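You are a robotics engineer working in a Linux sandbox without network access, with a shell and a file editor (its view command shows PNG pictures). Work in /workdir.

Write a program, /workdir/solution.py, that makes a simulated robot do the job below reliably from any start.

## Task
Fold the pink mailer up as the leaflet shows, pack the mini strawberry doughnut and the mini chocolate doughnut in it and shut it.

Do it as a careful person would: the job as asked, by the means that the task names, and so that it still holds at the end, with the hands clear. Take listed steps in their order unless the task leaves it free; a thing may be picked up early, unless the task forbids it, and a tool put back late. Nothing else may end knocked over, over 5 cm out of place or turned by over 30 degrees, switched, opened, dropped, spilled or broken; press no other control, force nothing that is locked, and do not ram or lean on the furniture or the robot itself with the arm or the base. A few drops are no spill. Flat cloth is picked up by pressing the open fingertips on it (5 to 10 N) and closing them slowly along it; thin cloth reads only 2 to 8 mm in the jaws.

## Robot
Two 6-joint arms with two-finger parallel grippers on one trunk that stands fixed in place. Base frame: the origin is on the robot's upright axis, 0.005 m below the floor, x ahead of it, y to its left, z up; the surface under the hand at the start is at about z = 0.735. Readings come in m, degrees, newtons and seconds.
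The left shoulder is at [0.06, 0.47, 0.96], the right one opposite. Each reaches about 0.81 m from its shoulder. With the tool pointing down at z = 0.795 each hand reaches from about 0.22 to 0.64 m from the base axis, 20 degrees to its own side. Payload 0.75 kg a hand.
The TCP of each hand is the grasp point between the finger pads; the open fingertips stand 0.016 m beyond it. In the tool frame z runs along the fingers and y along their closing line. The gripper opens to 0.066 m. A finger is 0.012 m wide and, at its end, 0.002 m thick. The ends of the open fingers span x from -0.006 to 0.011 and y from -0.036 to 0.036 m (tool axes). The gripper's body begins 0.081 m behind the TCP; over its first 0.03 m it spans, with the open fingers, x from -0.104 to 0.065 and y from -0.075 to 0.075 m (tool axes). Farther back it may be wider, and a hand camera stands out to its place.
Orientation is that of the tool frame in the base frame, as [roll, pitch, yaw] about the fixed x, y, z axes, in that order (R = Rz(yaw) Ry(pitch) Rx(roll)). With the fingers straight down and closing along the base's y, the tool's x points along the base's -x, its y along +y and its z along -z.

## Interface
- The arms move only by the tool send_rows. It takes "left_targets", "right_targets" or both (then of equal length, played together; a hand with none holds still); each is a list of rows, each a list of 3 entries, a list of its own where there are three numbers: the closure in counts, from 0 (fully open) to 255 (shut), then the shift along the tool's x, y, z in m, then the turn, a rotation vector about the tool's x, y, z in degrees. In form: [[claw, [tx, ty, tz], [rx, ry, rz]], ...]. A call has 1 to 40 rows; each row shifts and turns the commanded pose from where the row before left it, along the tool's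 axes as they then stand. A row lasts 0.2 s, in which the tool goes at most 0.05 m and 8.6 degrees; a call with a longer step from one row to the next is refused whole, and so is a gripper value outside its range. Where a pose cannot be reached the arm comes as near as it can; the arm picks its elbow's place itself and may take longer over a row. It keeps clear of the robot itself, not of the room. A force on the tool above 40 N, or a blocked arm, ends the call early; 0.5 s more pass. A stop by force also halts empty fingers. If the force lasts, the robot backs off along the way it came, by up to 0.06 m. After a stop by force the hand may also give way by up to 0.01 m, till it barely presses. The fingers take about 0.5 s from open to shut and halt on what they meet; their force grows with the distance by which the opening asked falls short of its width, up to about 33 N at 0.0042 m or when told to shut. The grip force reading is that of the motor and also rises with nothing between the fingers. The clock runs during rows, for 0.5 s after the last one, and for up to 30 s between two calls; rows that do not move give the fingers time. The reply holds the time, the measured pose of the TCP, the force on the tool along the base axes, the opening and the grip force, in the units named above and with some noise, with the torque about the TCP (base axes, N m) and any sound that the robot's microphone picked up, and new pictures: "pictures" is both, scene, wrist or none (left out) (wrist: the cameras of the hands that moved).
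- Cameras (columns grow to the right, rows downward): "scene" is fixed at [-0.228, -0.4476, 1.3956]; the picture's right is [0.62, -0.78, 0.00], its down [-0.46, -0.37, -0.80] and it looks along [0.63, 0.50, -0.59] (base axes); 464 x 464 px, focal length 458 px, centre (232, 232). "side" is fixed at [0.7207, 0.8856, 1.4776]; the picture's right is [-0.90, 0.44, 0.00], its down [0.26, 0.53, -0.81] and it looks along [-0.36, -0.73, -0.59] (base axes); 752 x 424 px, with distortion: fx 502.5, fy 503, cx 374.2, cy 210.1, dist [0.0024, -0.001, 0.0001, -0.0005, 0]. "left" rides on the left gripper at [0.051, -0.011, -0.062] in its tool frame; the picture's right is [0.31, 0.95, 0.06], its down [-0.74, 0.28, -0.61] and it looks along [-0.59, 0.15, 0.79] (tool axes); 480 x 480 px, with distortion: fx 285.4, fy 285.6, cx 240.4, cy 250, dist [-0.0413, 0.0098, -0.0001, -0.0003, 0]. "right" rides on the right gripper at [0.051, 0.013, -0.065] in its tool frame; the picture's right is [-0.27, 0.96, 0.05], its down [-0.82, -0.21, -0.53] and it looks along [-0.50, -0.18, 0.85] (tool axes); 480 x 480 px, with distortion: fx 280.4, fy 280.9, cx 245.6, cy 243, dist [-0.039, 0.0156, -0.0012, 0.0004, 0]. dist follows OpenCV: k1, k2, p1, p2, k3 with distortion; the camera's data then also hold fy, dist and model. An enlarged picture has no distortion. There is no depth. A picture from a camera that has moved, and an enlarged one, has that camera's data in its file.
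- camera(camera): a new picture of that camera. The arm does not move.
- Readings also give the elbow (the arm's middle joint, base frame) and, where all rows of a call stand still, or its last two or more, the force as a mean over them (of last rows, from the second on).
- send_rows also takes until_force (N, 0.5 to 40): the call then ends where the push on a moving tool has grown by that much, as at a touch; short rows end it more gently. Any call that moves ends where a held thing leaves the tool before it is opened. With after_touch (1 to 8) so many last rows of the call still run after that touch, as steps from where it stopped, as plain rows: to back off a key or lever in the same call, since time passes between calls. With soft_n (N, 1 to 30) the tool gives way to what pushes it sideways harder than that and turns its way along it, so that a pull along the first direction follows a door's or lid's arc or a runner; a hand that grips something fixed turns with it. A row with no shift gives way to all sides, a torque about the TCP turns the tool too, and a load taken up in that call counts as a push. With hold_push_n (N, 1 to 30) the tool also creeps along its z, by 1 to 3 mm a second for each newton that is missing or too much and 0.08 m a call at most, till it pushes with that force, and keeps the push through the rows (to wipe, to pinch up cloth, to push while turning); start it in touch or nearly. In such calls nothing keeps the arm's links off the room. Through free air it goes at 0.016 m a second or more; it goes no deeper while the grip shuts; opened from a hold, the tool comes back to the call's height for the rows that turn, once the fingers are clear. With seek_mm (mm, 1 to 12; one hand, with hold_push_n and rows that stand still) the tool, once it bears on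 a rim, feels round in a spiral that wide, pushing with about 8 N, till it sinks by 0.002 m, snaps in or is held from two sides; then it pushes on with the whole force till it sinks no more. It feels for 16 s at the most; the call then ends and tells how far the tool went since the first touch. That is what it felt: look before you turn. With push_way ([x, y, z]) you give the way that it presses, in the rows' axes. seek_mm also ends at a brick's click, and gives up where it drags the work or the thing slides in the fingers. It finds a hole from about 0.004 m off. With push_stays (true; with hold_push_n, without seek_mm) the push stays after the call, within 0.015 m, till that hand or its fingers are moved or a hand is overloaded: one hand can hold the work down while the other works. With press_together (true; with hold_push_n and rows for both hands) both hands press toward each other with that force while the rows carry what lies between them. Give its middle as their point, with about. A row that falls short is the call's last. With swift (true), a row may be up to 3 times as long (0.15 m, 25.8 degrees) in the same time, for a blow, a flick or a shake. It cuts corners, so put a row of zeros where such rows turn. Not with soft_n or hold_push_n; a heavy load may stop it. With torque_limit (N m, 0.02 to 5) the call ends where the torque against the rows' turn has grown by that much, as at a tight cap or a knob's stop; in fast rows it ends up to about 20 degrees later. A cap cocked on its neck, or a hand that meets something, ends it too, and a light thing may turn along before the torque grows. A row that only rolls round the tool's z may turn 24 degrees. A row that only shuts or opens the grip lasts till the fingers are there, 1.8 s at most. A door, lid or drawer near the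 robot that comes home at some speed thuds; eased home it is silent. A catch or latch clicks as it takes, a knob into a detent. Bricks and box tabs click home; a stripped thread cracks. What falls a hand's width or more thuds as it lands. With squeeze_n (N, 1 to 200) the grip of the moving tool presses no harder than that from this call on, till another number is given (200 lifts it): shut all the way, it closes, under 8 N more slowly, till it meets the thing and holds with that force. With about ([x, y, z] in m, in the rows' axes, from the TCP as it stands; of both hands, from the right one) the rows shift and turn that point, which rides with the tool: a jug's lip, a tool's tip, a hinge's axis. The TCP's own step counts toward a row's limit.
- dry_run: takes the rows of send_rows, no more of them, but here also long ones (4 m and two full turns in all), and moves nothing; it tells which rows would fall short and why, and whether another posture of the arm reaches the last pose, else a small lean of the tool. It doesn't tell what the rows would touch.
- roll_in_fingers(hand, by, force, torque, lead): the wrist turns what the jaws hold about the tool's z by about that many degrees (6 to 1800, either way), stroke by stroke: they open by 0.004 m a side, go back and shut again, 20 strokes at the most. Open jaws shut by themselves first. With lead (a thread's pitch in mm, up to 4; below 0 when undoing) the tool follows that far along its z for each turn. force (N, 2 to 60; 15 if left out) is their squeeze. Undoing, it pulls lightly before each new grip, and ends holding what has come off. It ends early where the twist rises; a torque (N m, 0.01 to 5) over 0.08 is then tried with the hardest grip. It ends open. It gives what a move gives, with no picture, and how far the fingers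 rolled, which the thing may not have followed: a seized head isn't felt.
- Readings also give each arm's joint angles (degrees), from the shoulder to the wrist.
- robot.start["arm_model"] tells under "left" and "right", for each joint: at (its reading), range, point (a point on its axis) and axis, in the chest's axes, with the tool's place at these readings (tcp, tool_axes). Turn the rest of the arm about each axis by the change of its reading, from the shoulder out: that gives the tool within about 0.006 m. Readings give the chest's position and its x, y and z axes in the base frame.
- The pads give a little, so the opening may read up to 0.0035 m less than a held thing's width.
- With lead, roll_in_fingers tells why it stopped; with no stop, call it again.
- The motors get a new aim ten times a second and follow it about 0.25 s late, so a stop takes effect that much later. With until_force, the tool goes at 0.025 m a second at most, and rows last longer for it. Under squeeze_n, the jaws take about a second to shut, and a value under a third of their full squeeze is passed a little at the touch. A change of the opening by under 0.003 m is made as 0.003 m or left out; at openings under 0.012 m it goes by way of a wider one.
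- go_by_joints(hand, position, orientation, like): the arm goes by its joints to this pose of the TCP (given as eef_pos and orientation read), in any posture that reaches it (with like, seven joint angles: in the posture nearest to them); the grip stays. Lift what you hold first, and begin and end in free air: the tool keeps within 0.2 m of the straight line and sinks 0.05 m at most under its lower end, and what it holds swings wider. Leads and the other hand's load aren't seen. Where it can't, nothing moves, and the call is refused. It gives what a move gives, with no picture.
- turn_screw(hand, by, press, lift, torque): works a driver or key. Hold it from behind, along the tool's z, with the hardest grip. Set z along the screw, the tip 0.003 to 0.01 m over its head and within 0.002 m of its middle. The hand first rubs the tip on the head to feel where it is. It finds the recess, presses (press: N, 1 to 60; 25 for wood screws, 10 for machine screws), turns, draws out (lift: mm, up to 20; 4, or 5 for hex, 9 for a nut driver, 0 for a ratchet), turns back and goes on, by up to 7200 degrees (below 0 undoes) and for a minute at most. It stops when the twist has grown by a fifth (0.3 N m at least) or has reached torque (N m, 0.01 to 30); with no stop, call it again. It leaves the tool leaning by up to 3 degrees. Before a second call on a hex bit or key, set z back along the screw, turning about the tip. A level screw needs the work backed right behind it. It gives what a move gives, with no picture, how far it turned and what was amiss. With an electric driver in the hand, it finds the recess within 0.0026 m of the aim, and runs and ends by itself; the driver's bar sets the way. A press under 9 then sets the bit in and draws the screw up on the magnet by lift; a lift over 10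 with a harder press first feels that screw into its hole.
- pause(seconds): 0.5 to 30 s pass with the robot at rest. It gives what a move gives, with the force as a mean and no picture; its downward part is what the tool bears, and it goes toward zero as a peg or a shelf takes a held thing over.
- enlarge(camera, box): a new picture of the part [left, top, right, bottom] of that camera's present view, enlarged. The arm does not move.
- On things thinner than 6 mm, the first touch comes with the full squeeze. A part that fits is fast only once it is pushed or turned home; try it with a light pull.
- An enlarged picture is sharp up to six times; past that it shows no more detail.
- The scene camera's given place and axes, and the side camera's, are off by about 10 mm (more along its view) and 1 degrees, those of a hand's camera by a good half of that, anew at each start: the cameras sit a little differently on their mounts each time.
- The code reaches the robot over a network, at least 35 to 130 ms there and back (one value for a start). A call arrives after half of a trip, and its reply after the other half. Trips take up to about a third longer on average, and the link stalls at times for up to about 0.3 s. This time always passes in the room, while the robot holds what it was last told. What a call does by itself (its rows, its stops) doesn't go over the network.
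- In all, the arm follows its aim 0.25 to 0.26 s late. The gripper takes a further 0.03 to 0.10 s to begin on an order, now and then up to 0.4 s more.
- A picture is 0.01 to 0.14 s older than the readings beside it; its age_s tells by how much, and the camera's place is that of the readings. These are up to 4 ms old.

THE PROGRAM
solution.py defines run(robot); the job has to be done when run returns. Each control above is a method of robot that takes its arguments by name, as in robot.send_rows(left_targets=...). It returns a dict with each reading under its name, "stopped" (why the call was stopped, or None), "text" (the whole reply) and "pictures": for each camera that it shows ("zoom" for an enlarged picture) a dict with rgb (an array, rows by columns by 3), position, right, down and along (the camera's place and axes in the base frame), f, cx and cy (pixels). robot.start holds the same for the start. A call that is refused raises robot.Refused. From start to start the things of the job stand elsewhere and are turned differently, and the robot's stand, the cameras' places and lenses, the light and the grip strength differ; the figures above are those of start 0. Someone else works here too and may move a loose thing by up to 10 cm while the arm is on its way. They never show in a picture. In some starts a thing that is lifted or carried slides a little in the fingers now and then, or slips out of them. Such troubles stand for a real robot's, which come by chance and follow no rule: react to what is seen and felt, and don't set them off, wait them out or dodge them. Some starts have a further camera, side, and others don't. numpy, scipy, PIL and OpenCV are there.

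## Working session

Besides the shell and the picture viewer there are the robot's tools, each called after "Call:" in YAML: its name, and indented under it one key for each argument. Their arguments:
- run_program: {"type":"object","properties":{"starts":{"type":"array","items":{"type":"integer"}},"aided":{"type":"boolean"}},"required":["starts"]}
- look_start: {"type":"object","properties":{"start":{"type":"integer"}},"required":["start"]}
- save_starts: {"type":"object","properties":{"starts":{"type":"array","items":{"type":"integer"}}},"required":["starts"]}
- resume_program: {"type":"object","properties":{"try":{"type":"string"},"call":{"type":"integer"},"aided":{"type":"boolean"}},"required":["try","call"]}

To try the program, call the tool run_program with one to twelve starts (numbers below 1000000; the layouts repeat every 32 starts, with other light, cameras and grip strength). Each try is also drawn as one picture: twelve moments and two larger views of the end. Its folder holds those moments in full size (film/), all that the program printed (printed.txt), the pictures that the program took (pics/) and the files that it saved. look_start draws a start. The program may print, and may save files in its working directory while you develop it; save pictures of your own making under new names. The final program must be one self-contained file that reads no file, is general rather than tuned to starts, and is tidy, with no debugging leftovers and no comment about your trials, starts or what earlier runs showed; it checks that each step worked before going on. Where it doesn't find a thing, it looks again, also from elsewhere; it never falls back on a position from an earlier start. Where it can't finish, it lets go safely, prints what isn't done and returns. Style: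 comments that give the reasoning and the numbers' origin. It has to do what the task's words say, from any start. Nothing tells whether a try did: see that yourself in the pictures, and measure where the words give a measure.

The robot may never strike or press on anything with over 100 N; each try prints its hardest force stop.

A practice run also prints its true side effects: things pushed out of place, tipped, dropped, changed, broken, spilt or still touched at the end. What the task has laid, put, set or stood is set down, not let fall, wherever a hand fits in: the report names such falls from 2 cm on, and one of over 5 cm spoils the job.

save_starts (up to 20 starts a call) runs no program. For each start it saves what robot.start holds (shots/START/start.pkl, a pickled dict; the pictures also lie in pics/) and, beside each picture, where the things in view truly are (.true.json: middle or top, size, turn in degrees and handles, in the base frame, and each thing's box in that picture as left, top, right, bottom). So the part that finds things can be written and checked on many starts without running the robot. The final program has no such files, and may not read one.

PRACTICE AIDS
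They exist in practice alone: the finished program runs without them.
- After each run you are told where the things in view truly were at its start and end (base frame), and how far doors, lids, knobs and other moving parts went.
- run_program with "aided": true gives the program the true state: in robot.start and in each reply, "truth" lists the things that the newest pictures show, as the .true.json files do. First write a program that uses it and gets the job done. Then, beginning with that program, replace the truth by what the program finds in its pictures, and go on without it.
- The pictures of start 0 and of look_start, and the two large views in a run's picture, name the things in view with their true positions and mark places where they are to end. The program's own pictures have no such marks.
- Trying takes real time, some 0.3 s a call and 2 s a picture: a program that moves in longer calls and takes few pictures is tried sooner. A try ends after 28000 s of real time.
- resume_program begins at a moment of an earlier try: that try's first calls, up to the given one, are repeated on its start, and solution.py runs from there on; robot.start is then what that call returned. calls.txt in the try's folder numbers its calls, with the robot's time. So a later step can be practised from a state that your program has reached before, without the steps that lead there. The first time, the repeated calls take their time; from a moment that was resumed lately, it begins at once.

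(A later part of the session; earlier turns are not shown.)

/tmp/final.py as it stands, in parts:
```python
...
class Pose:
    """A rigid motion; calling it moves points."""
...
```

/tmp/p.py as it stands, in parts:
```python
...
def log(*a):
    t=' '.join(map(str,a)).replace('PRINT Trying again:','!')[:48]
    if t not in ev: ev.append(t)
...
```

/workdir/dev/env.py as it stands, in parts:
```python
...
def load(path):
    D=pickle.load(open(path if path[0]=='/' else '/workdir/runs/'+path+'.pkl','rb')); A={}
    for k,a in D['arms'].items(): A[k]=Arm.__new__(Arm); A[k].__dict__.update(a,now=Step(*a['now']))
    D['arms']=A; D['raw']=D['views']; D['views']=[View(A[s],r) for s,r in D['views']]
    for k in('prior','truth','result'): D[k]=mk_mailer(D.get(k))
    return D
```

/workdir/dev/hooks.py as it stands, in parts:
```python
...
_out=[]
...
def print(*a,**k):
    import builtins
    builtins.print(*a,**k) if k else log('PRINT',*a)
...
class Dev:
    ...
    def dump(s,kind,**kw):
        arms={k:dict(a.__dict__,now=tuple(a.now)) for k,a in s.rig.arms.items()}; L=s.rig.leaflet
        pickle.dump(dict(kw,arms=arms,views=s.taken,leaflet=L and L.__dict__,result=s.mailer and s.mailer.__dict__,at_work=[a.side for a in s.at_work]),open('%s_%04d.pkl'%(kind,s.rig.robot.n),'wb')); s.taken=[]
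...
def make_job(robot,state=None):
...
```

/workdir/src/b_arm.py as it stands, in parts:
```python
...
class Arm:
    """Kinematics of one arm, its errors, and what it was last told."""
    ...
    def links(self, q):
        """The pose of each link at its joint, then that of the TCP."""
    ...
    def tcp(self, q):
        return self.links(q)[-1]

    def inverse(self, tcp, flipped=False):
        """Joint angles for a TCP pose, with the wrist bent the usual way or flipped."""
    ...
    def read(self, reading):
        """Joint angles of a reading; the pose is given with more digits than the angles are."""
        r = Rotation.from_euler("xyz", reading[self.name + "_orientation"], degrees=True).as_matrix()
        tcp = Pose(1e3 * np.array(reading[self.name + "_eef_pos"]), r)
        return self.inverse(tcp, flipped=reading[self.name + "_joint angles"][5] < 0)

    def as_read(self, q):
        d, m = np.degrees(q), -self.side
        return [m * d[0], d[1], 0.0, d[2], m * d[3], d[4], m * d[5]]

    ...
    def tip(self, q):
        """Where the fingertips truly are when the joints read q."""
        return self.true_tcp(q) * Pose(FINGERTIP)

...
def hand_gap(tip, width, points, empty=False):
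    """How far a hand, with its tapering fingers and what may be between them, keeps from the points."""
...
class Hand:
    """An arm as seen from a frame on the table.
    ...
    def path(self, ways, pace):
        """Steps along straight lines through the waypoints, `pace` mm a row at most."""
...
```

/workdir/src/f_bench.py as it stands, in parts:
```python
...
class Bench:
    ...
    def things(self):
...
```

View /workdir/runs/079_start250/film.png

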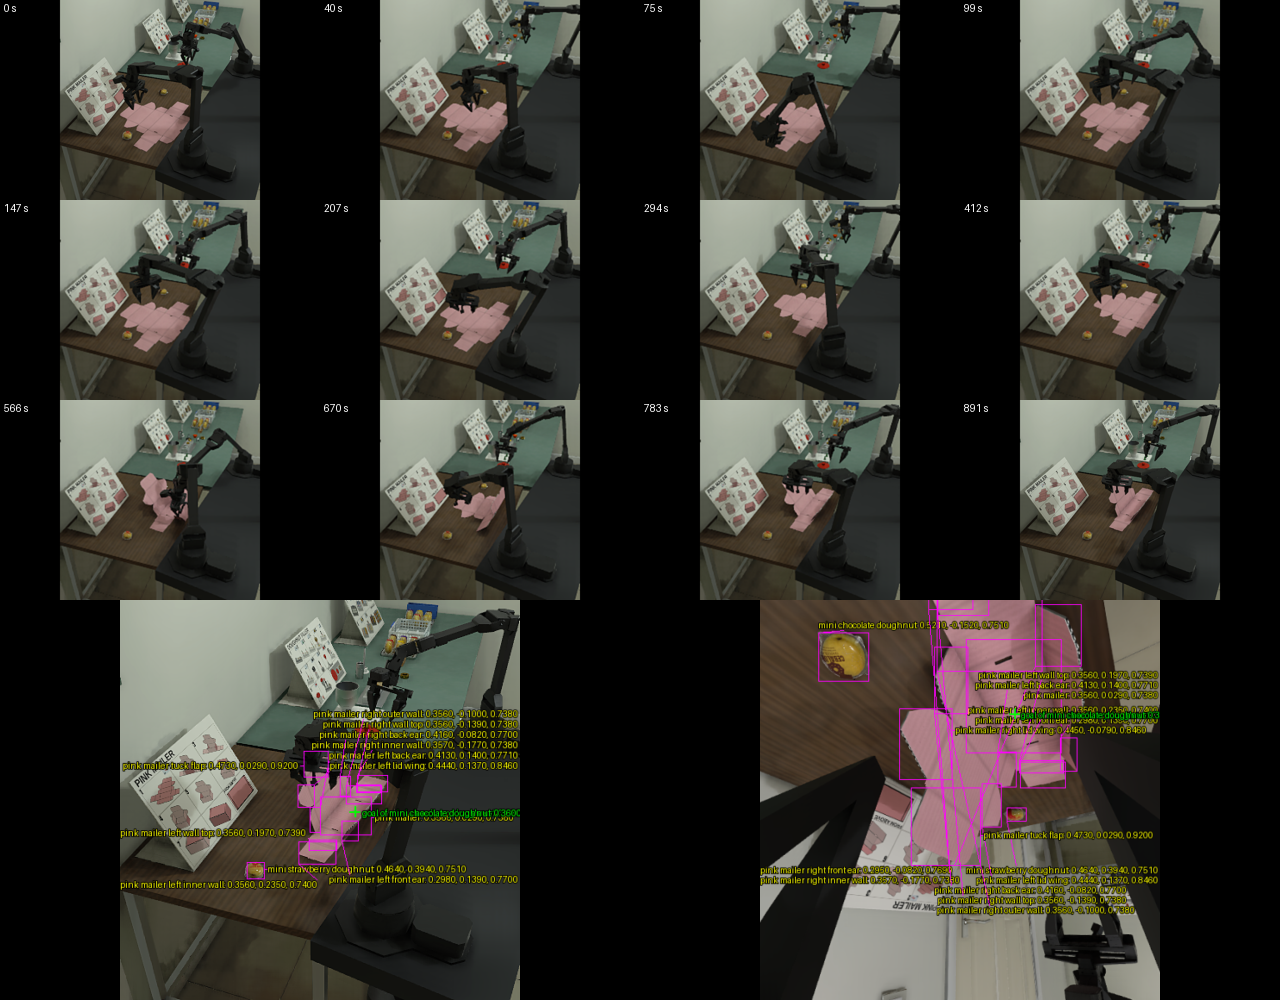

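```bash
cd /workdir && cat runs/079_start250/pics/003_right.json; echo; cat runs/079_start250/pics/000_right.json; echo; head -12 runs/079_start250/calls.txt; ls runs/079_start250/pics | grep png | tail -28 | tr '\n' ' '; sed -n 80,200p dev/hooks.py; cat dev/env.py; cat dev/v.py
```

```text
{"position": [0.2538, -0.244, 1.1102], "right": [0.2066, 0.9747, -0.0852], "down": [0.7739, -0.1095, 0.6238], "along": [0.5987, -0.1948, -0.7769], "f": 294.3, "cx": 245.3, "cy": 240.5, "fy": 293.3, "dist": [-0.0512, 0.0069, -0.0001, -0.0007, 0], "model": "radial", "age_s": 0.103}
{"position": [0.2416, 0.0037, 1.1291], "right": [0.2021, 0.9724, -0.1166], "down": [0.7931, -0.0926, 0.602], "along": [0.5745, -0.2141, -0.79], "f": 294.3, "cx": 245.3, "cy": 240.5, "fy": 293.3, "dist": [-0.0512, 0.0069, -0.0001, -0.0007, 0], "model": "radial", "age_s": 0.1}
1 3.2 s send_rows
2 4.0 s go_by_joints
3 4.1 s camera
4 6.6 s send_rows
5 7.4 s go_by_joints
6 7.4 s camera
7 9.5 s send_rows
8 10.3 s go_by_joints
9 10.4 s camera
10 12.4 s send_rows
11 13.2 s go_by_joints
12 13.3 s camera
329_left.png 359_left.png 362_right.png 367_left.png 379_left.png 406_left.png 407_right.png 410_left.png 413_right.png 416_left.png 420_right.png 423_left.png 426_right.png 434_left.png 437_left.png 440_left.png 448_left.png 449_right.png 470_left.png 473_right.png 491_left.png 492_right.png 502_left.png 503_right.png 513_left.png 514_right.png 525_left.png 526_right.png         px=s.rig.robot; H=['e%s w%.1f'%((h.measured().p-h.pose().p).round(),h.width()) for h in hands]
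        if not s.aided() or s.QUIET: return log(' %s#%d'%(tag,px.n),*H)
        m=s.truth(); log(' %s#%d'%(tag,px.n),*H,'|',fmt(m,px,s.shown))
        s.shown.update({k:v for k,v in m.angles.items() if abs(v-s.shown[k])>=1.5})
        if zoom: s.zoom(*([] if zoom==1 else zoom))
    def zoom(s,cams=('scene','side'),at=(0,0,60),hw=190):
        for cn in cams:
            if cn not in s.fixed or s.mock(): continue
            cam=s.fixed[cn]; d=s.mailer.frame()(at)/1e3-cam['position']; z=d@cam['along']
            c=np.array([d@cam['right']/z*cam['f']+cam['cx'],d@cam['down']/z*cam['f']+cam['cy']]); w=hw/1e3/z*cam['f']; H,W=cam['rgb'].shape[:2]
            s.rig.robot.enlarge(camera=cn,box=[max(0,c[0]-w),max(0,c[1]-w),min(W,c[0]+w),min(H,c[1]+w)])
    def picture(s,arm):
        r={**s.rig.reading,**s.rig.robot.camera(camera=arm.name)}; v=View(arm,r); s.taken.append((arm.side,r)); return v
    def dump(s,kind,**kw):
        arms={k:dict(a.__dict__,now=tuple(a.now)) for k,a in s.rig.arms.items()}; L=s.rig.leaflet
        pickle.dump(dict(kw,arms=arms,views=s.taken,leaflet=L and L.__dict__,result=s.mailer and s.mailer.__dict__,at_work=[a.side for a in s.at_work]),open('%s_%04d.pkl'%(kind,s.rig.robot.n),'wb')); s.taken=[]
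    def find_and_calibrate(s,*a):
        try: r=super().find_and_calibrate(*a)
        finally: s.dump('cal')
        L=s.rig.leaflet; log('cal',s.mailer.place,'leaflet',L and (L.p.round(),np.degrees(np.arctan2(L.r[1,0],L.r[0,0])).round()))
        if s.aided(): s.truth()
        return r
    def look_at_doughnut(s,near):
        d=super().look_at_doughnut(near); s.dump('nut',near=near,found=d and tuple(d)); log('nut',near[:2].round(),d and np.r_[d.p[:2],d.yaw].round()); return d
    def nut_truth(s):
        G=frame_at(s.gauge[0])*frame_at(s.gauge[1]).inverse(); px=s.rig.robot
        return [G((1e3*t['centre'][0],1e3*t['centre'][1],s.mailer.place[2])) for n,t in px.T.items() if 'dough' in n]
    def doughnut_under(s,hand,near):
        if s.mock(): return Doughnut(near,0)
        d=super().doughnut_under(hand,near); s.dump('under',near=near,found=d and tuple(d)); log('under',d and (d.p-near)[:2])
        if s.aided() and s.RESCUE and min(np.linalg.norm(p-near) for p in s.nut_truth())<6: return Doughnut(near,0)
        return d
    def look_inside(s):
        if s.mock(): return s.packed+[Doughnut(s.mailer.frame()((0,s.last_v,0)),0)]
        r=super().look_inside(); F=s.mailer.frame().inverse(); T=[p for p in s.nut_truth() if (abs(F(p))[:2]<(47,90)).all()] if s.aided() else []
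        s.dump('inside',found=[tuple(d) for d in r],nuts=T); log('inside',*[F(d.p)[:2].round() for d in r],'true',*[F(p)[:2].round() for p in T])
        return [Doughnut(p,0) for p in T] if s.aided() and s.RESCUE else r
    def shove(s,v,g): log('shove',v,g); super().shove(v,g)
    def pack(s,d,v): s.last_v=v; return super().pack(d,v)
    def choose_place(s):
        super().choose_place(); log('place',s.place[:2],'side',s.side,'table',s.rig.table_sides[0],'flat',s.flat_place()[0].round())
    def see(s,*unsure,**kw):
        if s.mock():
            for a in s.rig.arms.values():
                if a not in s.at_work: s.watch(a)
            return
        import sys; tag=sys._getframe(1+(sys._getframe(1).f_code.co_name=='see_unmoved')).f_code.co_name; px=s.rig.robot; prior=cp(s.mailer); s.taken=[]; err=None
        try: super().see(*unsure,**kw)
        except Trouble as e: err=e
        t=s.truth() if s.aided() else None; fresh=[k for n,k in TN.items() if 'pink mailer '+n in px.fresh]
        s.dump('see',prior=prior.__dict__,unsure=unsure,kw=kw,truth=t and t.__dict__,fresh=fresh,tag=tag)
        if t:
            d=(s.mailer.place-t.place)[[0,1,3]]; da={k:s.mailer.angles[k]-t.angles[k] for k in fresh}
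            log('%s#%d %.2f'%(tag,px.n,refit.share),fmt(t,px,s.shown),'ERR',d if abs(d).max()>1.2 else '',*['%s%+.0f'%(short(k),v) for k,v in da.items() if abs(v)>(4 if k[0] not in('top','inner') else 15)])
            s.shown.update({k:v for k,v in t.angles.items() if abs(v-s.shown[k])>=1.5})
            if s.RESCUE:
                if err or abs(d).max()>3: s.mailer.place[:]=t.place; log('  RESCUED')
                s.mailer.angles.update({k:t.angles[k] for k,v in da.items() if abs(v)>4}); return
        else: log('%s#%d %.2f'%(tag,px.n,refit.share),fmt(s.mailer,None,getattr(s,'shown',None)),*['%s=%.0f'%(short(k),s.mailer.angles[k]) for k in unsure if 0]); s.shown=dict(s.mailer.angles)
        if err: raise err
    def save(s,name):
        px=s.rig.robot
        if s.mock(): return
        d=dict(s.__dict__,taken=[],at_work=[a.side for a in s.at_work]); d['rig']=({k:dict(a.__dict__,now=tuple(a.now)) for k,a in s.rig.arms.items()},s.rig.leaflet and s.rig.leaflet.__dict__); d['table_sides']=s.rig.table_sides
        for k in('mailer','tm'):
            if k in d: d[k]=d[k].__dict__
        for k in('doughnuts','packed'): d[k]=[tuple(x) for x in d[k]]
        pickle.dump((d,px.n,px.T),open(name+'.pkl','wb')); log('SAVED',name,px.n)
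def make_job(robot,state=None):
    mock=type(robot).__name__=='Mock'; px=robot if mock else Proxy(robot); px.mock=mock
    s=type('J',(Dev,Plan),{})(px); s.taken=[]
    if state:
        d,px.n,px.T=pickle.load(open('/workdir/runs/'+state+'.pkl','rb')); px.fresh=set(); arms,L=d.pop('rig'); s.rig.leaflet=L and Pose(**L); s.rig.table_sides=d.pop('table_sides')
        for k,a in arms.items(): s.rig.arms[k].__dict__.update(a,now=Step(*a['now']))
        for k in('mailer','tm'):
            if k in d: m=Mailer((0,0,0,0)); m.__dict__.update(d[k]); d[k]=m
        for k in('doughnuts','packed'): d[k]=[Doughnut(*x) for x in d[k]]
        d['at_work']={s.rig.arms[k] for k in d['at_work']}; s.__dict__.update(d)
    else: s.fixed={k:v for k,v in robot.start['pictures'].items() if k in('scene','side')}
    if not mock or not robot.check: return s
    play=s.rig.play; last={a:a.now.q for a in s.rig.arms.values()}
    def checked(paths,**kw):
        import sys
        f=sys._getframe(1); free=f.f_code.co_name!='move'
        while f.f_code.co_name in('move','travel','shift','checked_sync','approach','watch','withdraw','see'): f=f.f_back
        tag='%s:%d'%(f.f_code.co_name,f.f_lineno); bad={}
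        def worst(k,v,info):
            if k not in bad or v<bad[k][0]: bad[k]=(v,info)
        for arm,path in paths.items():
            o=s.rig.arms[-arm.side]; ob=o.tip(o.now.q).inverse()
            for st in path[::-2]:
                P,N=hand_cloud(st.width); W=arm.tip(st.q)(P); z=W[:,2]-s.mailer.place[2]; z[:36]=99
                if z.min()<4: worst('table',z.min(),N[z.argmin()])
                d=np.maximum(W[:,0]-168,W[:,2]-833)
                if d.min()<15: worst('platform',d.min(),N[d.argmin()])
                if abs(st.q[4])<.2: worst('singular',abs(np.degrees(st.q[4])),'')
                k=P[:,2]<(-20 if free else -70); k&=free|~np.char.startswith(N,'fing')
                for n,d in card_dist(s.mailer,W[k]).items():
                    if d.min()<6 and (free or short(n) in('lid','flap','Lw','Rw')): worst('card',d.min(),short(n)+'/'+N[k][d.argmin()])
                L=ob(W)
                for n,B in HBOX.items():
                    B=np.array(B); d=np.maximum(B[:,0]-L,L-B[:,1]).max(1)
                    if d.min()<8 and o not in paths: worst('hands',d.min(),N[d.argmin()]+'/'+n)
        for arm,path in paths.items(): last[arm]=path[-1].q
        for k,(v,i) in bad.items(): log('!!',tag,arm.name,k,'%.0f'%v,i)
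        if not kw.pop('dry',0): return play(paths,**kw)
    s.rig.play=checked
    return s
def dev_run(fn,robot,state=None):
    try: fn(make_job(robot,state))
    except Exception as e: log(' < '.join('%s:%d'%(f.name,f.lineno) for f in traceback.extract_tb(e.__traceback__)[:0:-1]),repr(e))
import sys,glob,pickle,time,json
for f in sorted(glob.glob('/workdir/src/[a-y]_*.py')): exec(compile(open(f).read(),f,'exec'))
np.set_printoptions(suppress=True,linewidth=200,precision=2)
def draw(m,v,sc=1,inner=True):
    im=cv2.resize(np.clip(v.rgb*1.2,0,255).astype('u1'),None,fx=sc,fy=sc); e=expected_edges(m,v,inner); f=find_edges(v,e,2)[1]
    for p,k in zip(e.pixel,f): cv2.circle(im,tuple(((p+.5)*sc).astype(int).tolist()),1,(0,255,0) if k else (0,80,255),-1)
    return im
def show(ims,cols=4,size=None,out='/workdir/pics/m.png'):
    if size: ims=[cv2.resize(i,(size,size*i.shape[0]//i.shape[1]),interpolation=cv2.INTER_AREA) for i in ims]
    ims=list(ims)+[ims[0]*0]*(-len(ims)%cols); cv2.imwrite(out,np.vstack([np.hstack(ims[i:i+cols]) for i in range(0,len(ims),cols)])[...,::-1])
def load_cal(run,verbose=False):
    D=pickle.load(open(f'/workdir/runs/{run}/cal.pkl','rb')); A={1:Arm('left',D['start']),-1:Arm('right',D['start'])}
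    V={k:[View(A[s],r) for s,r in D[k]] for k in('survey','cal','nut')}; T={t['name']:t for k in V for s,r in D[k] for t in r['truth']}
    m=find_blank(V['survey'],730); M={}; S=[]
    for v in V['survey']+V['cal']:
        mm=fit(m,[v],unknowns(v.nudge,15,15,15,4,4,4),(45,35,25,15,8,4,3)); s=support(m,[v]); S.append('%d/%.0f'%(len(mm[v].panel),100*s))
        if s>.7: M.update(mm)
        v.nudge[:]=0
    calibrate(m,M)
    if verbose:
        print(run,m.place,T['pink mailer']['centre'],T['pink mailer']['foot_top_z'],*S); print(np.array([1.48*np.median(abs(misfit(m,v,e))) for v,e in M.items()]).round(1))
        for a in A.values(): print(np.degrees(a.q_error),a.base_error,a.camera_error)
    return m,V,T,A
def mk_mailer(d):
    if d is None: return None
    m=Mailer(d['place']); m.angles=dict(d['angles']); return m
def load(path):
    D=pickle.load(open(path if path[0]=='/' else '/workdir/runs/'+path+'.pkl','rb')); A={}
    for k,a in D['arms'].items(): A[k]=Arm.__new__(Arm); A[k].__dict__.update(a,now=Step(*a['now']))
    D['arms']=A; D['raw']=D['views']; D['views']=[View(A[s],r) for s,r in D['views']]
    for k in('prior','truth','result'): D[k]=mk_mailer(D.get(k))
    return D
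exec(open('/workdir/dev/env.py').read())
# v.py run which(truth/result/prior/none) n n n
run=sorted(glob.glob('/workdir/runs/%s*'%sys.argv[1]))[-1]; ims=[]
for n in sys.argv[3:]:
    D=load(glob.glob('%s/*_%04d.pkl'%(run,int(n)))[0])
    for v in D['views'][:2]:
        im=draw(D[sys.argv[2]],v) if sys.argv[2]!='none' else np.clip(v.rgb*1.2,0,255).astype('u1'); cv2.putText(im,n,(5,25),0,.8,(255,255,0),2); ims.append(im)
show(ims,min(len(ims),4 if len(ims)!=6 else 3),400 if len(ims)>2 else 480)
```

Call:
save_starts:
  starts: [250]

```text
shots/250: start.pkl, pics/000_scene.true.json, pics/000_right.true.json, pics/000_left.true.json, pics/000_side.true.json
```

```bash
cd /workdir && cat > dev/replay.py <<'EOF'
# replay.py RUN_startS : feeds a tidy run's pictures to the dev build; writes log + dumps in /tmp/rp/RUN
exec(open('/workdir/dev/env.py').read()); exec(compile(open('/workdir/dev/hooks.py').read(),'hooks','exec')); _out.append(sys.stdout)
import os
run_name=sys.argv[1]; R='/workdir/runs/'+run_name; start=int(run_name.split('start')[1])
os.makedirs('/tmp/rp/'+run_name,exist_ok=True); os.chdir('/tmp/rp/'+run_name)
def campose(p):
    u,_,vt=np.linalg.svd(np.column_stack([p[k] for k in('right','down','along')])); return Pose(1e3*np.array(p['position']),u@vt)
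class Replay:
    Refused=RuntimeError
    def __init__(s):
        s.start=pickle.load(open(f'/workdir/shots/{start}/start.pkl','rb')); s.start.pop('truth',None)
        s.files=[f for f in sorted(glob.glob(R+'/pics/*.png'),key=lambda f:int(os.path.basename(f).split('_')[0])) if '/000_' not in f]
        s.mount={}
        for n in('left','right'):
            a=Arm(n,s.start); s.mount[n]=a.tcp(a.now.q).inverse()*campose(s.start['pictures'][n])
    def send_rows(s,**k): return s.start
    go_by_joints=send_rows
    def camera(s,camera):
        if not s.files: raise SystemExit('no more pictures')
        f=s.files.pop(0)
        if camera not in f: raise SystemExit('diverged at '+f)
        p=json.load(open(f[:-3]+'json')); p['rgb']=cv2.imread(f)[...,::-1].copy(); t=campose(p)*s.mount[camera].inverse()
        a=J.rig.arms[1 if camera=='left' else -1]; d=np.linalg.norm(a.tcp(a.now.q).p-t.p)
        if d>25: raise SystemExit('diverged by %.0f at %s'%(d,f))
        return {'text':'','pictures':{camera:p},camera+'_eef_pos':t.p/1e3,camera+'_orientation':Rotation.from_matrix(t.r).as_euler('xyz',degrees=True),camera+'_joint angles':a.as_read(a.now.q)}
Hand.measured=Hand.pose; Hand.width=lambda s:max(s.arm.now.width,50 if sys._getframe(1).f_code.co_name!='travel' else 0)
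J=make_job(Replay())
for f in(J.get_bearings,J.set_out,J.raise_walls,J.fold_ears,J.roll_sides,J.finish_box,J.pack_doughnuts,J.fold_lid_edges,J.close): f()
EOF
OMP_NUM_THREADS=1 timeout 500 python3 dev/replay.py 079_start250 2>&1 | cut -c1-200 | tail -40
```

```text
under [1. 0.]
 picked#110 e[0. 0. 0.] w50.0
nut [ 520. -150.] [ 521. -153.   57.]
slide#128 0.95 (337.6 199.4 -4.8) 
 slid#137 e[0. 0. 0.] w50.0 e[0. 0. 0.] w50.0
slide_to#151 0.95 (318.9 56.4 -0.1) 
cal [319.7  58.4 737.1  -0.1] leaflet (array([651., 264., 737.]), 8.0)
nut [ 518. -148.] [ 521. -153.   57.]
nut [458. 400.] [464. 394. 111.]
set_out#271 0.93 (319.9 58.4 -0.1) 
hold_floor#276 0.92 (320.2 58.3 -0.1) 
scoop_wall#287 0.90 (320.5 57.4 -0.5) Lbe=27
 gripped#295 e[0. 0. 0.] w50.0 e[0. 0. 0.] w50.0
 free#301 e[0. 0. 0.] w50.0
 up#302 e[0. 0. 0.] w50.0
 dragged#305 e[0. 0. 0.] w50.0
 down#306 e[0. 0. 0.] w50.0
bring_to#317 0.91 (355.0 32.6 0.4) back=50 lid=-1 Lbe=3 Lw=-0 Rbe=-1
hold_floor#322 0.85 (354.7 32.2 0.5) Lo=3
scoop_wall#333 0.85 (355.6 30.6 1.1) Lfe=18
 gripped#341 e[0. 0. 0.] w50.0 e[0. 0. 0.] w50.0
 free#347 e[0. 0. 0.] w50.0
 peak#349 e[0. 0. 0.] w50.0
 down#350 e[0. 0. 0.] w50.0
fold_wall#371 0.18 (355.6 30.6 1.1) front=80 Lfe=0
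PRINT Trying again: the mailer is not seen as it should be
achieve#377 0.71 (321.3 45.8 5.4) front=112 back=-2 Lbe=13 Lw=-0 Lo=5 Rfe=2
hold_floor#390 0.14 (321.3 45.8 5.4) 
PRINT Trying again: the mailer is not seen as it should be
achieve#399 0.79 (320.5 46.9 5.0) front=114 back=43 Lbe=15 Lo=0 Ro=-1
 up#406 e[0. 0. 0.] w50.0
 dragged#409 e[0. 0. 0.] w50.0
 down#410 e[0. 0. 0.] w50.0
bring_to#421 0.80 (355.9 30.9 -0.1) back=56 Lbe=19 Lw=2 Rfe=4 Ro=-3
 peak#429 e[0. 0. 0.] w50.0
 down#430 e[0. 0. 0.] w50.0
fold_wall#439 0.80 (360.2 28.8 -0.3) back=72 flap=2 Lbe=13 Ro=-4 Rt=5 Ri=4
hold_front#445 0.69 (359.3 28.4 -0.2) front=87 Lo=-5
 round#452 e[0. 0. 0.] w50.0
diverged at /workdir/runs/079_start250/pics/503_right.png
```

```bash
cd /workdir && sed -i "s#^run=sorted(glob.glob('/workdir/runs/%s\*'%sys.argv\[1\]))\[-1\]#run=sys.argv[1] if sys.argv[1][0]=='/' else sorted(glob.glob('/workdir/runs/%s*'%sys.argv[1]))[-1]#" dev/v.py && python3 dev/v.py /tmp/rp/079_start250 result 333 371 377 390 399 && sed -n 333,360p runs/079_start250/calls.txt | tr '\n' ';'; ls runs/079_start250/film
```

```text
333 578.4 s camera;334 581.9 s send_rows;335 583.2 s go_by_joints;336 587.4 s send_rows;337 588.2 s go_by_joints;338 590.2 s send_rows;339 595.6 s send_rows;340 601.5 s send_rows;341 603.3 s send_rows;342 605.3 s send_rows;343 606.9 s send_rows;344 608.9 s send_rows;345 611.5 s send_rows;346 616.4 s send_rows;347 617.2 s go_by_joints;348 625.8 s send_rows;349 627.8 s send_rows;350 631.8 s send_rows;351 633.6 s send_rows;352 635.7 s send_rows;353 637.5 s send_rows;354 641.2 s send_rows;355 642.5 s go_by_joints;356 645.7 s send_rows;357 646.5 s go_by_joints;358 646.6 s camera;359 646.7 s camera;360 652.3 s send_rows;00_0s.png
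01_40s.png
02_75s.png
03_99s.png
04_147s.png
05_207s.png
06_294s.png
07_412s.png
08_566s.png
09_670s.png
10_783s.png
11_891s.png
```

View /workdir/pics/m.png

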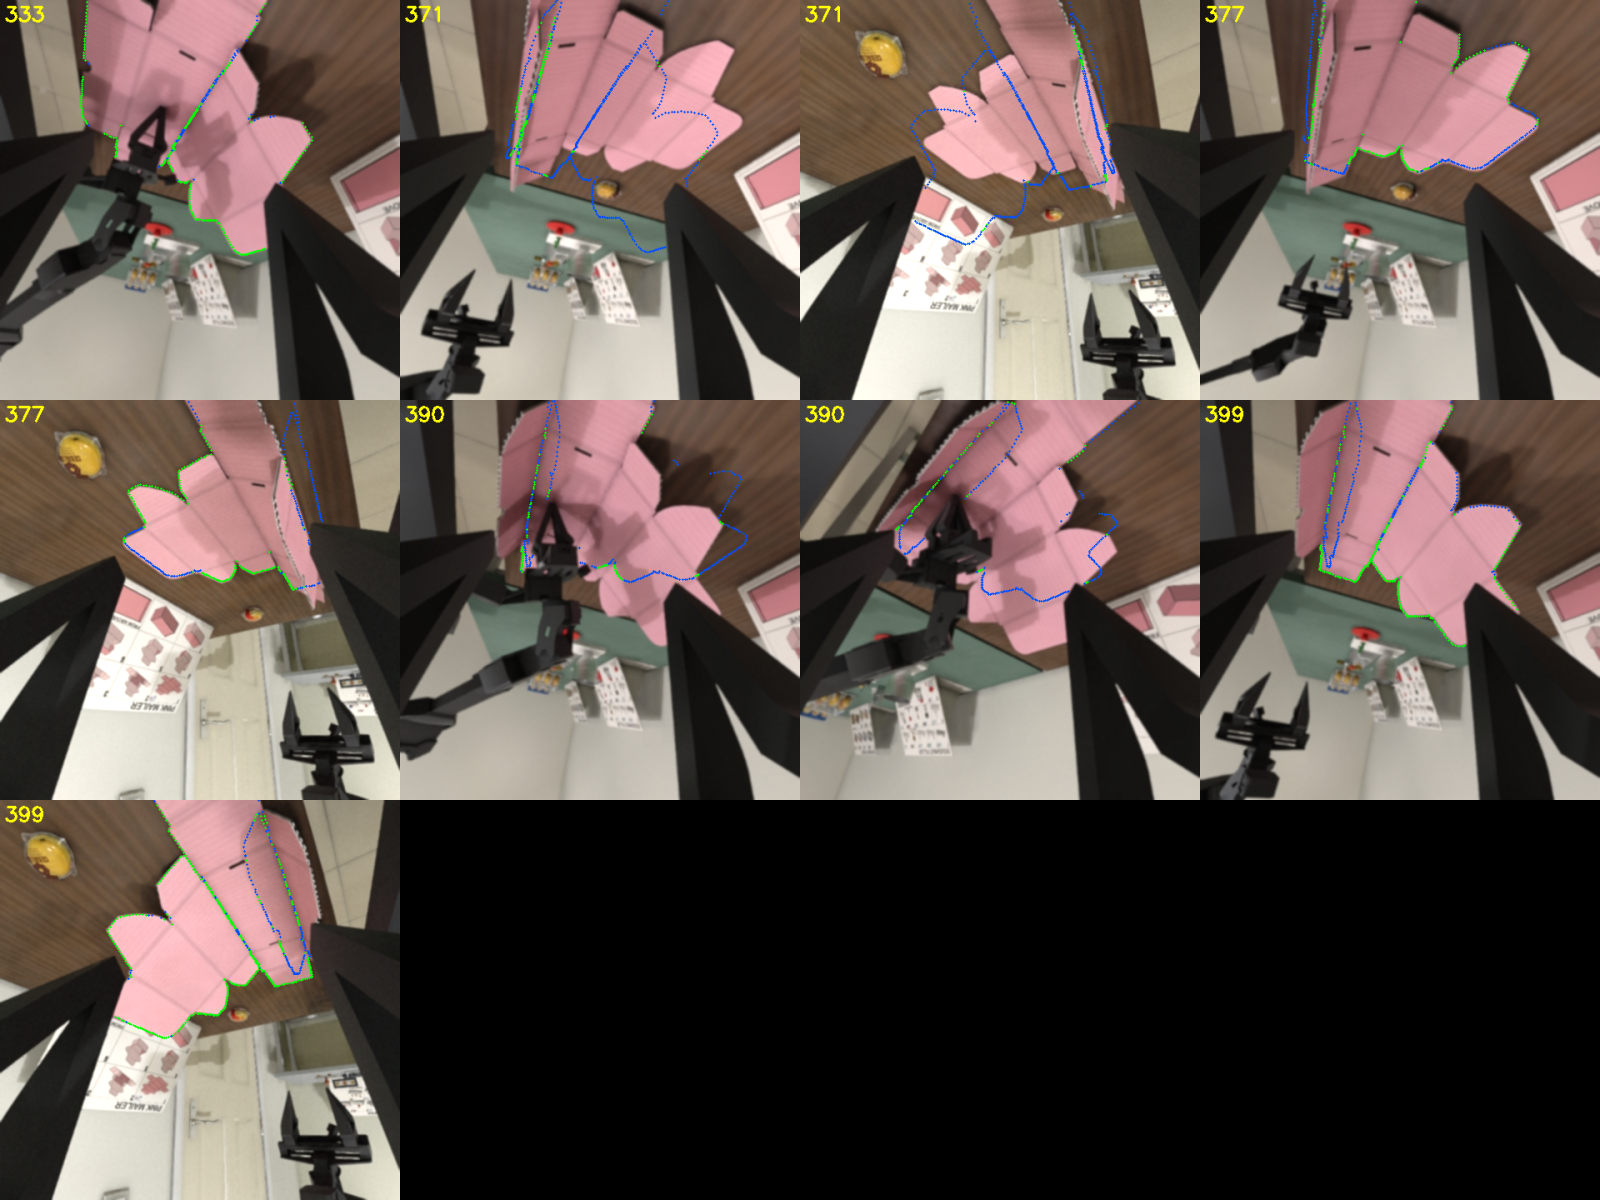

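```bash
cd /workdir && python3 - <<'EOF'
s=open('dev/replay.py').read()
s=s.replace("""    def send_rows(s,**k): return s.start
    go_by_joints=send_rows
    def camera(s,camera):
""","""    def send_rows(s,**k): CALLS.append(('send_rows',k)); return s.start
    def go_by_joints(s,**k): CALLS.append(('go_by_joints',k)); return s.start
    def camera(s,camera):
        CALLS.append(('camera',dict(camera=camera)))
""").replace("class Replay:","CALLS=[None]\nimport atexit; atexit.register(lambda:pickle.dump(CALLS,open('/workdir/dev/calls.pkl','wb')))\nclass Replay:")
open('dev/replay.py','w').write(s)
EOF
OMP_NUM_THREADS=1 timeout 500 python3 dev/replay.py 079_start250 2>&1 | tail -1
cp solution.py keep/final079.py
cat > solution.py <<'EOF'
import pickle
def run(robot):
    C=pickle.load(open('/workdir/dev/calls.pkl','rb')); out=open('log.txt','w')
    def tell(n,r):
        T={t['name']:t for c in('side','scene') for t in robot.camera(camera=c)['truth']}
        b=T.get('pink mailer',{})
        print(n,r['t'],'w',r['left_width'],b.get('centre'),b.get('yaw'),b.get('tilt'),[(k,T['pink mailer '+k]['now']) for k in('front wall','back wall','left front ear') if 'pink mailer '+k in T],r['stopped'],file=out,flush=True)
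    for n in range(341,356):
        k,a=C[n]; r=getattr(robot,k)(**a)
        if n in(341,342,347,348,349,350,351,352,353,355): tell(n,r)
EOF
```

```text
diverged at /workdir/runs/079_start250/pics/503_right.png
```

Call:
resume_program:
  try: "079_start250"
  call: 340
  aided: true

```text
start 250: the program ran to its end; ended at 644 s after 35 calls; force stops 0; side effects: none; picture: runs/081_start250/film.png
truly, at the start (base frame, m): pink mailer middle [0.337, 0.201, 0.738], turned -95.0 degrees; mini strawberry doughnut middle [0.464, 0.394, 0.751], turned -157.0 degrees; pink mailer inside top [0.341, 0.201, 0.74], turned -95.0 degrees; mini chocolate doughnut middle [0.488, -0.086, 0.751], turned -34.0 degrees; pink mailer left wall top middle [0.351, 0.368, 0.738], turned to -0.0 degrees (shut 90.0, open 0.0); pink mailer left inner wall middle [0.354, 0.406, 0.738], turned to -0.0 degrees (shut 90.0, open 0.0); pink mailer left outer wall middle [0.348, 0.33, 0.738], turned to -0.0 degrees (shut 90.0, open 0.0); pink mailer left back ear middle [0.427, 0.305, 0.738], turned to 0.0 degrees (shut 90.0, open 0.0); pink mailer left lid wing middle [0.509, 0.295, 0.738], turned to 0.0 degrees (shut 90.0, open 0.0); pink mailer left front ear middle [0.265, 0.318, 0.738], turned to -0.0 degrees (shut 90.0, open 0.0); pink mailer back wall middle [0.42, 0.194, 0.738], turned to -0.0 degrees (shut 90.0, open 0.0); pink mailer lid middle [0.501, 0.188, 0.738], turned to -0.0 degrees (shut 90.0, open 0.0); pink mailer right inner wall middle [0.321, -0.004, 0.738], turned to -0.0 degrees (shut 90.0, open 0.0); pink mailer front wall middle [0.255, 0.208, 0.738], turned to -0.0 degrees (shut 90.0, open 0.0); pink mailer right wall top middle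 [0.324, 0.034, 0.738], turned to -0.0 degrees (shut 90.0, open 0.0); pink mailer right outer wall middle [0.327, 0.072, 0.738], turned to -0.0 degrees (shut 90.0, open 0.0)
truly, at the end (base frame, m): pink mailer middle [0.355, 0.033, 0.738], turned -89.0 degrees; mini strawberry doughnut middle [0.464, 0.394, 0.751], turned -157.0 degrees; pink mailer inside top [0.359, 0.033, 0.74], turned -89.0 degrees; mini chocolate doughnut middle [0.521, -0.152, 0.751], turned -34.0 degrees; pink mailer left lid wing middle [0.479, 0.143, 0.823], turned to 0.0 degrees (shut 90.0, open 0.0); pink mailer left inner wall middle [0.351, 0.238, 0.739], turned to 0.1 degrees (shut 90.0, open 0.0); pink mailer right lid wing middle [0.484, -0.073, 0.823], turned to 0.0 degrees (shut 90.0, open 0.0); pink mailer right front ear middle [0.303, -0.079, 0.771], turned to -0.9 degrees (shut 90.0, open 0.0); pink mailer right inner wall middle [0.359, -0.173, 0.738], turned to 0.0 degrees (shut 90.0, open 0.0); pink mailer right wall top middle [0.358, -0.135, 0.738], turned to -0.0 degrees (shut 90.0, open 0.0); pink mailer left wall top middle [0.351, 0.201, 0.738], turned to 1.2 degrees (shut 90.0, open 0.0); pink mailer left back ear middle [0.419, 0.144, 0.766], turned to 14.6 degrees (shut 90.0, open 0.0); pink mailer right back ear middle [0.428, -0.077, 0.763], turned to 0.0 degrees (shut 90.0, open 0.0); pink mailer right outer wall middle [0.357, -0.096, 0.738], turned to 0.0 degrees (shut 90.0, open 0.0); pink mailer left outer wall middle [0.352, 0.162, 0.738], turned to 0.2 degrees (shut 90.0, open 0.0); pink mailer left front ear middle [0.302, 0.142, 0.772], turned to 9.6 degrees (shut 90.0, open 0.0)
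truly, parts that move: pink mailer left wall top turns from 90 (shut) to 0 (open) degrees: -0 at the start, -0 to 1.2 on the way, 1.2 at the end; pink mailer left inner wall turns from 90 (shut) to 0 (open) degrees: -0 at the start, -0 to 0.1 on the way, 0.1 at the end; pink mailer left outer wall turns from 90 (shut) to 0 (open) degrees: -0 at the start, -0 to 0.4 on the way, 0.2 at the end; pink mailer left back ear turns from 90 (shut) to 0 (open) degrees: 0 at the start, 0 to 62 on the way, 14.6 at the end; pink mailer left lid wing turns from 90 (shut) to 0 (open) degrees: 0 at the start, 0 to 0 on the way, 0 at the end; pink mailer left front ear turns from 90 (shut) to 0 (open) degrees: -0 at the start, -0.1 to 57.6 on the way, 9.6 at the end; pink mailer back wall turns from 90 (shut) to 0 (open) degrees: -0 at the start, -0 to 99 on the way, 46.9 at the end; pink mailer lid turns from 90 (shut) to 0 (open) degrees: -0 at the start, -0.9 to -0 on the way, -0.1 at the end
```

```bash
cd /workdir && cp keep/final079.py solution.py; ls -d runs/08*; cat runs/081_start250/log.txt; cat runs/080_start250/log.txt 2>/dev/null; grep -h -E "^(fold_wall|bring_to)#" runs/07[3-8]_*/log.txt | cut -c1-70 | awk '{print $1,$2,$3,$4,$5,$6,$7}' | sed 's/#[0-9]*//' | sort -k2,2n | head -8; grep -h -E "^bring_to#" runs/07[3-8]_*/log.txt | grep -o 'back=[0-9]*' | sort | uniq -c | tr '\n' ' '; grep -h PRINT runs/07[0-8]_*/log.txt | cut -c1-70 | sort | uniq -c | sort -rn | head -20
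```

```text
runs/081_start250
341 603.3 w 0.0031 [0.358, 0.032, 0.738] -91.0 0 [('front wall', 63.5), ('back wall', 47.7), ('left front ear', 7.4)] None
342 605.5 w 0.0031 [0.357, 0.032, 0.738] -91.0 0 [('front wall', 63.4), ('back wall', 47.6), ('left front ear', 7.7)] None
347 617.5 w 0.0031 [0.357, 0.032, 0.738] -90.0 0 [('front wall', 63.4), ('back wall', 47.6), ('left front ear', 7.9)] None
348 626.3 w 0.0026 [0.357, 0.033, 0.738] -89.0 0 [('front wall', 134.9), ('back wall', 47.4), ('left front ear', -0.1)] None
349 628.5 w 0.0026 [0.357, 0.033, 0.738] -89.0 0 [('front wall', 135.0), ('back wall', 47.4), ('left front ear', -0.1)] None
350 632.7 w 0.0026 [0.355, 0.033, 0.738] -89.0 0 [('front wall', 79.5), ('back wall', 46.9), ('left front ear', 8.4)] None
351 634.7 w 0.0405 [0.355, 0.033, 0.738] -89.0 0 [('front wall', 79.1), ('back wall', 46.9), ('left front ear', 9.6)] None
352 636.9 w 0.0405 [0.355, 0.033, 0.738] -89.0 0 [('front wall', 79.1), ('back wall', 46.9), ('left front ear', 9.6)] None
353 639.0 w 0.0405 [0.355, 0.033, 0.738] -89.0 0 [('front wall', 79.1), ('left front ear', 9.6)] None
355 644.3 w 0.066 [0.355, 0.033, 0.738] -89.0 0 [('left front ear', 9.6)] None
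fold_wall 0.81 (354.2 -31.8 0.1) front=75 back=50
fold_wall 0.81 (367.0 2.0 1.0) front=76 Lfe=-1
fold_wall 0.81 (369.4 -2.9 -0.4) front=75 Lfe=-1
fold_wall 0.82 (359.1 -42.1 -0.7) front=77 Rfe=9
fold_wall 0.83 (354.8 44.5 -0.8) front=76 back=51
fold_wall 0.83 (356.1 -38.3 -0.1) front=75 Lfe=8
fold_wall 0.83 (358.5 44.3 -1.1) back=72 Lbe=-1
fold_wall 0.83 (360.4 -31.0 1.5) front=76 back=70
      1 back=46       1 back=47       7 back=48      14 back=49      21 back=50       7 back=51      10 PRINT Trying again: the left hand has no room at [223.  56. 826.]
     10 PRINT Trying again: a doughnut has been moved
      7 PRINT Looking again: the flat blank is not found
      6 PRINT Trying again: there is no room within reach to put a doughnut as
      4 PRINT Trying again: the mailer has moved
      4 PRINT Trying again: the left hand has no room at [223.  57. 826.]
      3 PRINT Trying again: the flap does not go in
      3 PRINT Trying again: a doughnut has been missed or has slipped
      2 PRINT Trying again: the right hand cannot reach [369.  47. 821.] (join
      2 PRINT Trying again: the right hand cannot reach [369.  46. 821.] (join
      2 PRINT Trying again: the mailer is not seen as it should be
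      1 PRINT Trying again: the right hand cannot reach [369.  48. 821.] (join
      1 PRINT Trying again: the right hand cannot reach [368.  47. 821.] (join
      1 PRINT Trying again: a move was cut short: stopped in row 21 (right han
```

```bash
cd /workdir
python3 - <<'EOF'
s=open('dev/replay.py').read()
s=s.replace("for f in(J.get_b","""pl=J.rig.play
def play(paths,**k):
    for a,p in paths.items():
        if 351<=len(CALLS)<=357:
            _,P=J.things(); arm=lambda q:min(np.linalg.norm(P-x,axis=1).min() for L in [a.links(q+a.q_error)] for x in np.linspace(L[2].p,L[3].p,10))
            log('GAP',len(CALLS),a.name,'hand %.0f'%min(hand_gap(a.tip(x.q),x.width,P,True) for x in p),'forearm %.0f'%min(arm(x.q) for x in p))
    if len(CALLS)>357: raise SystemExit
    pl(paths,**k)
J.rig.play=play
for f in(J.get_b""").replace("/workdir/dev/calls.pkl","/tmp/calls.pkl")
open('/tmp/rp2.py','w').write(s)
EOF
OMP_NUM_THREADS=1 timeout 500 python3 /tmp/rp2.py 079_start250 2>&1 | grep GAP; grep -B2 -E "mailer has moved|not seen as" runs/0[67][0-9]_*/log.txt | cut -c6-150 | tail -32
```

```text
GAP 351 left hand -10 forearm 159
GAP 352 left hand -8 forearm 167
GAP 353 left hand 41 forearm 224
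GAP 354 left hand 61 forearm 274
GAP 356 left hand 91 forearm 336
070_start38/log.txt-shut_lid#679 0.80 (392.6 15.2 1.7) front=92 back=91 lid=54 flap=42 Lo=87 Ro=92
070_start38/log.txt-hold_front#685 0.65 (367.6 -2.9 0.2) front=90 lid=51 Ro=90
070_start38/log.txt:PRINT Trying again: the mailer has moved

073_start49/log.txt- round#665 e[ 3.  2. -1.] w0.0
073_start49/log.txt-fold_wing#678 0.31 (360.3 28.4 0.4) Lw=95
073_start49/log.txt:PRINT Trying again: the mailer is not seen as it should be

073_start64/log.txt- round#748 e[ 2.  2. -1.] w0.0
073_start64/log.txt-fold_wing#761 0.45 (362.4 -1.5 0.4) Lw=95
073_start64/log.txt:PRINT Trying again: the mailer is not seen as it should be

074_start110/log.txt- picked#704 e[ 2. -2.  2.] w50.4
074_start110/log.txt-pack#708 0.82 (335.5 -43.6 11.9) Ro=88
074_start110/log.txt:PRINT Trying again: the mailer has moved

074_start97/log.txt-pack#542 0.83 (358.1 49.0 -2.0) Lo=84 Lt=86
074_start97/log.txt-pack#544 0.83 (375.3 -18.9 -0.1) flap=0 Lw=0 Lo=86
074_start97/log.txt:PRINT Trying again: the mailer has moved

074_start98/log.txt- picked#517 e[ 2. -2.  2.] w50.4
074_start98/log.txt-pack#520 0.87 (316.9 32.9 42.0) front=91 Ro=89
074_start98/log.txt:PRINT Trying again: the mailer has moved
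```

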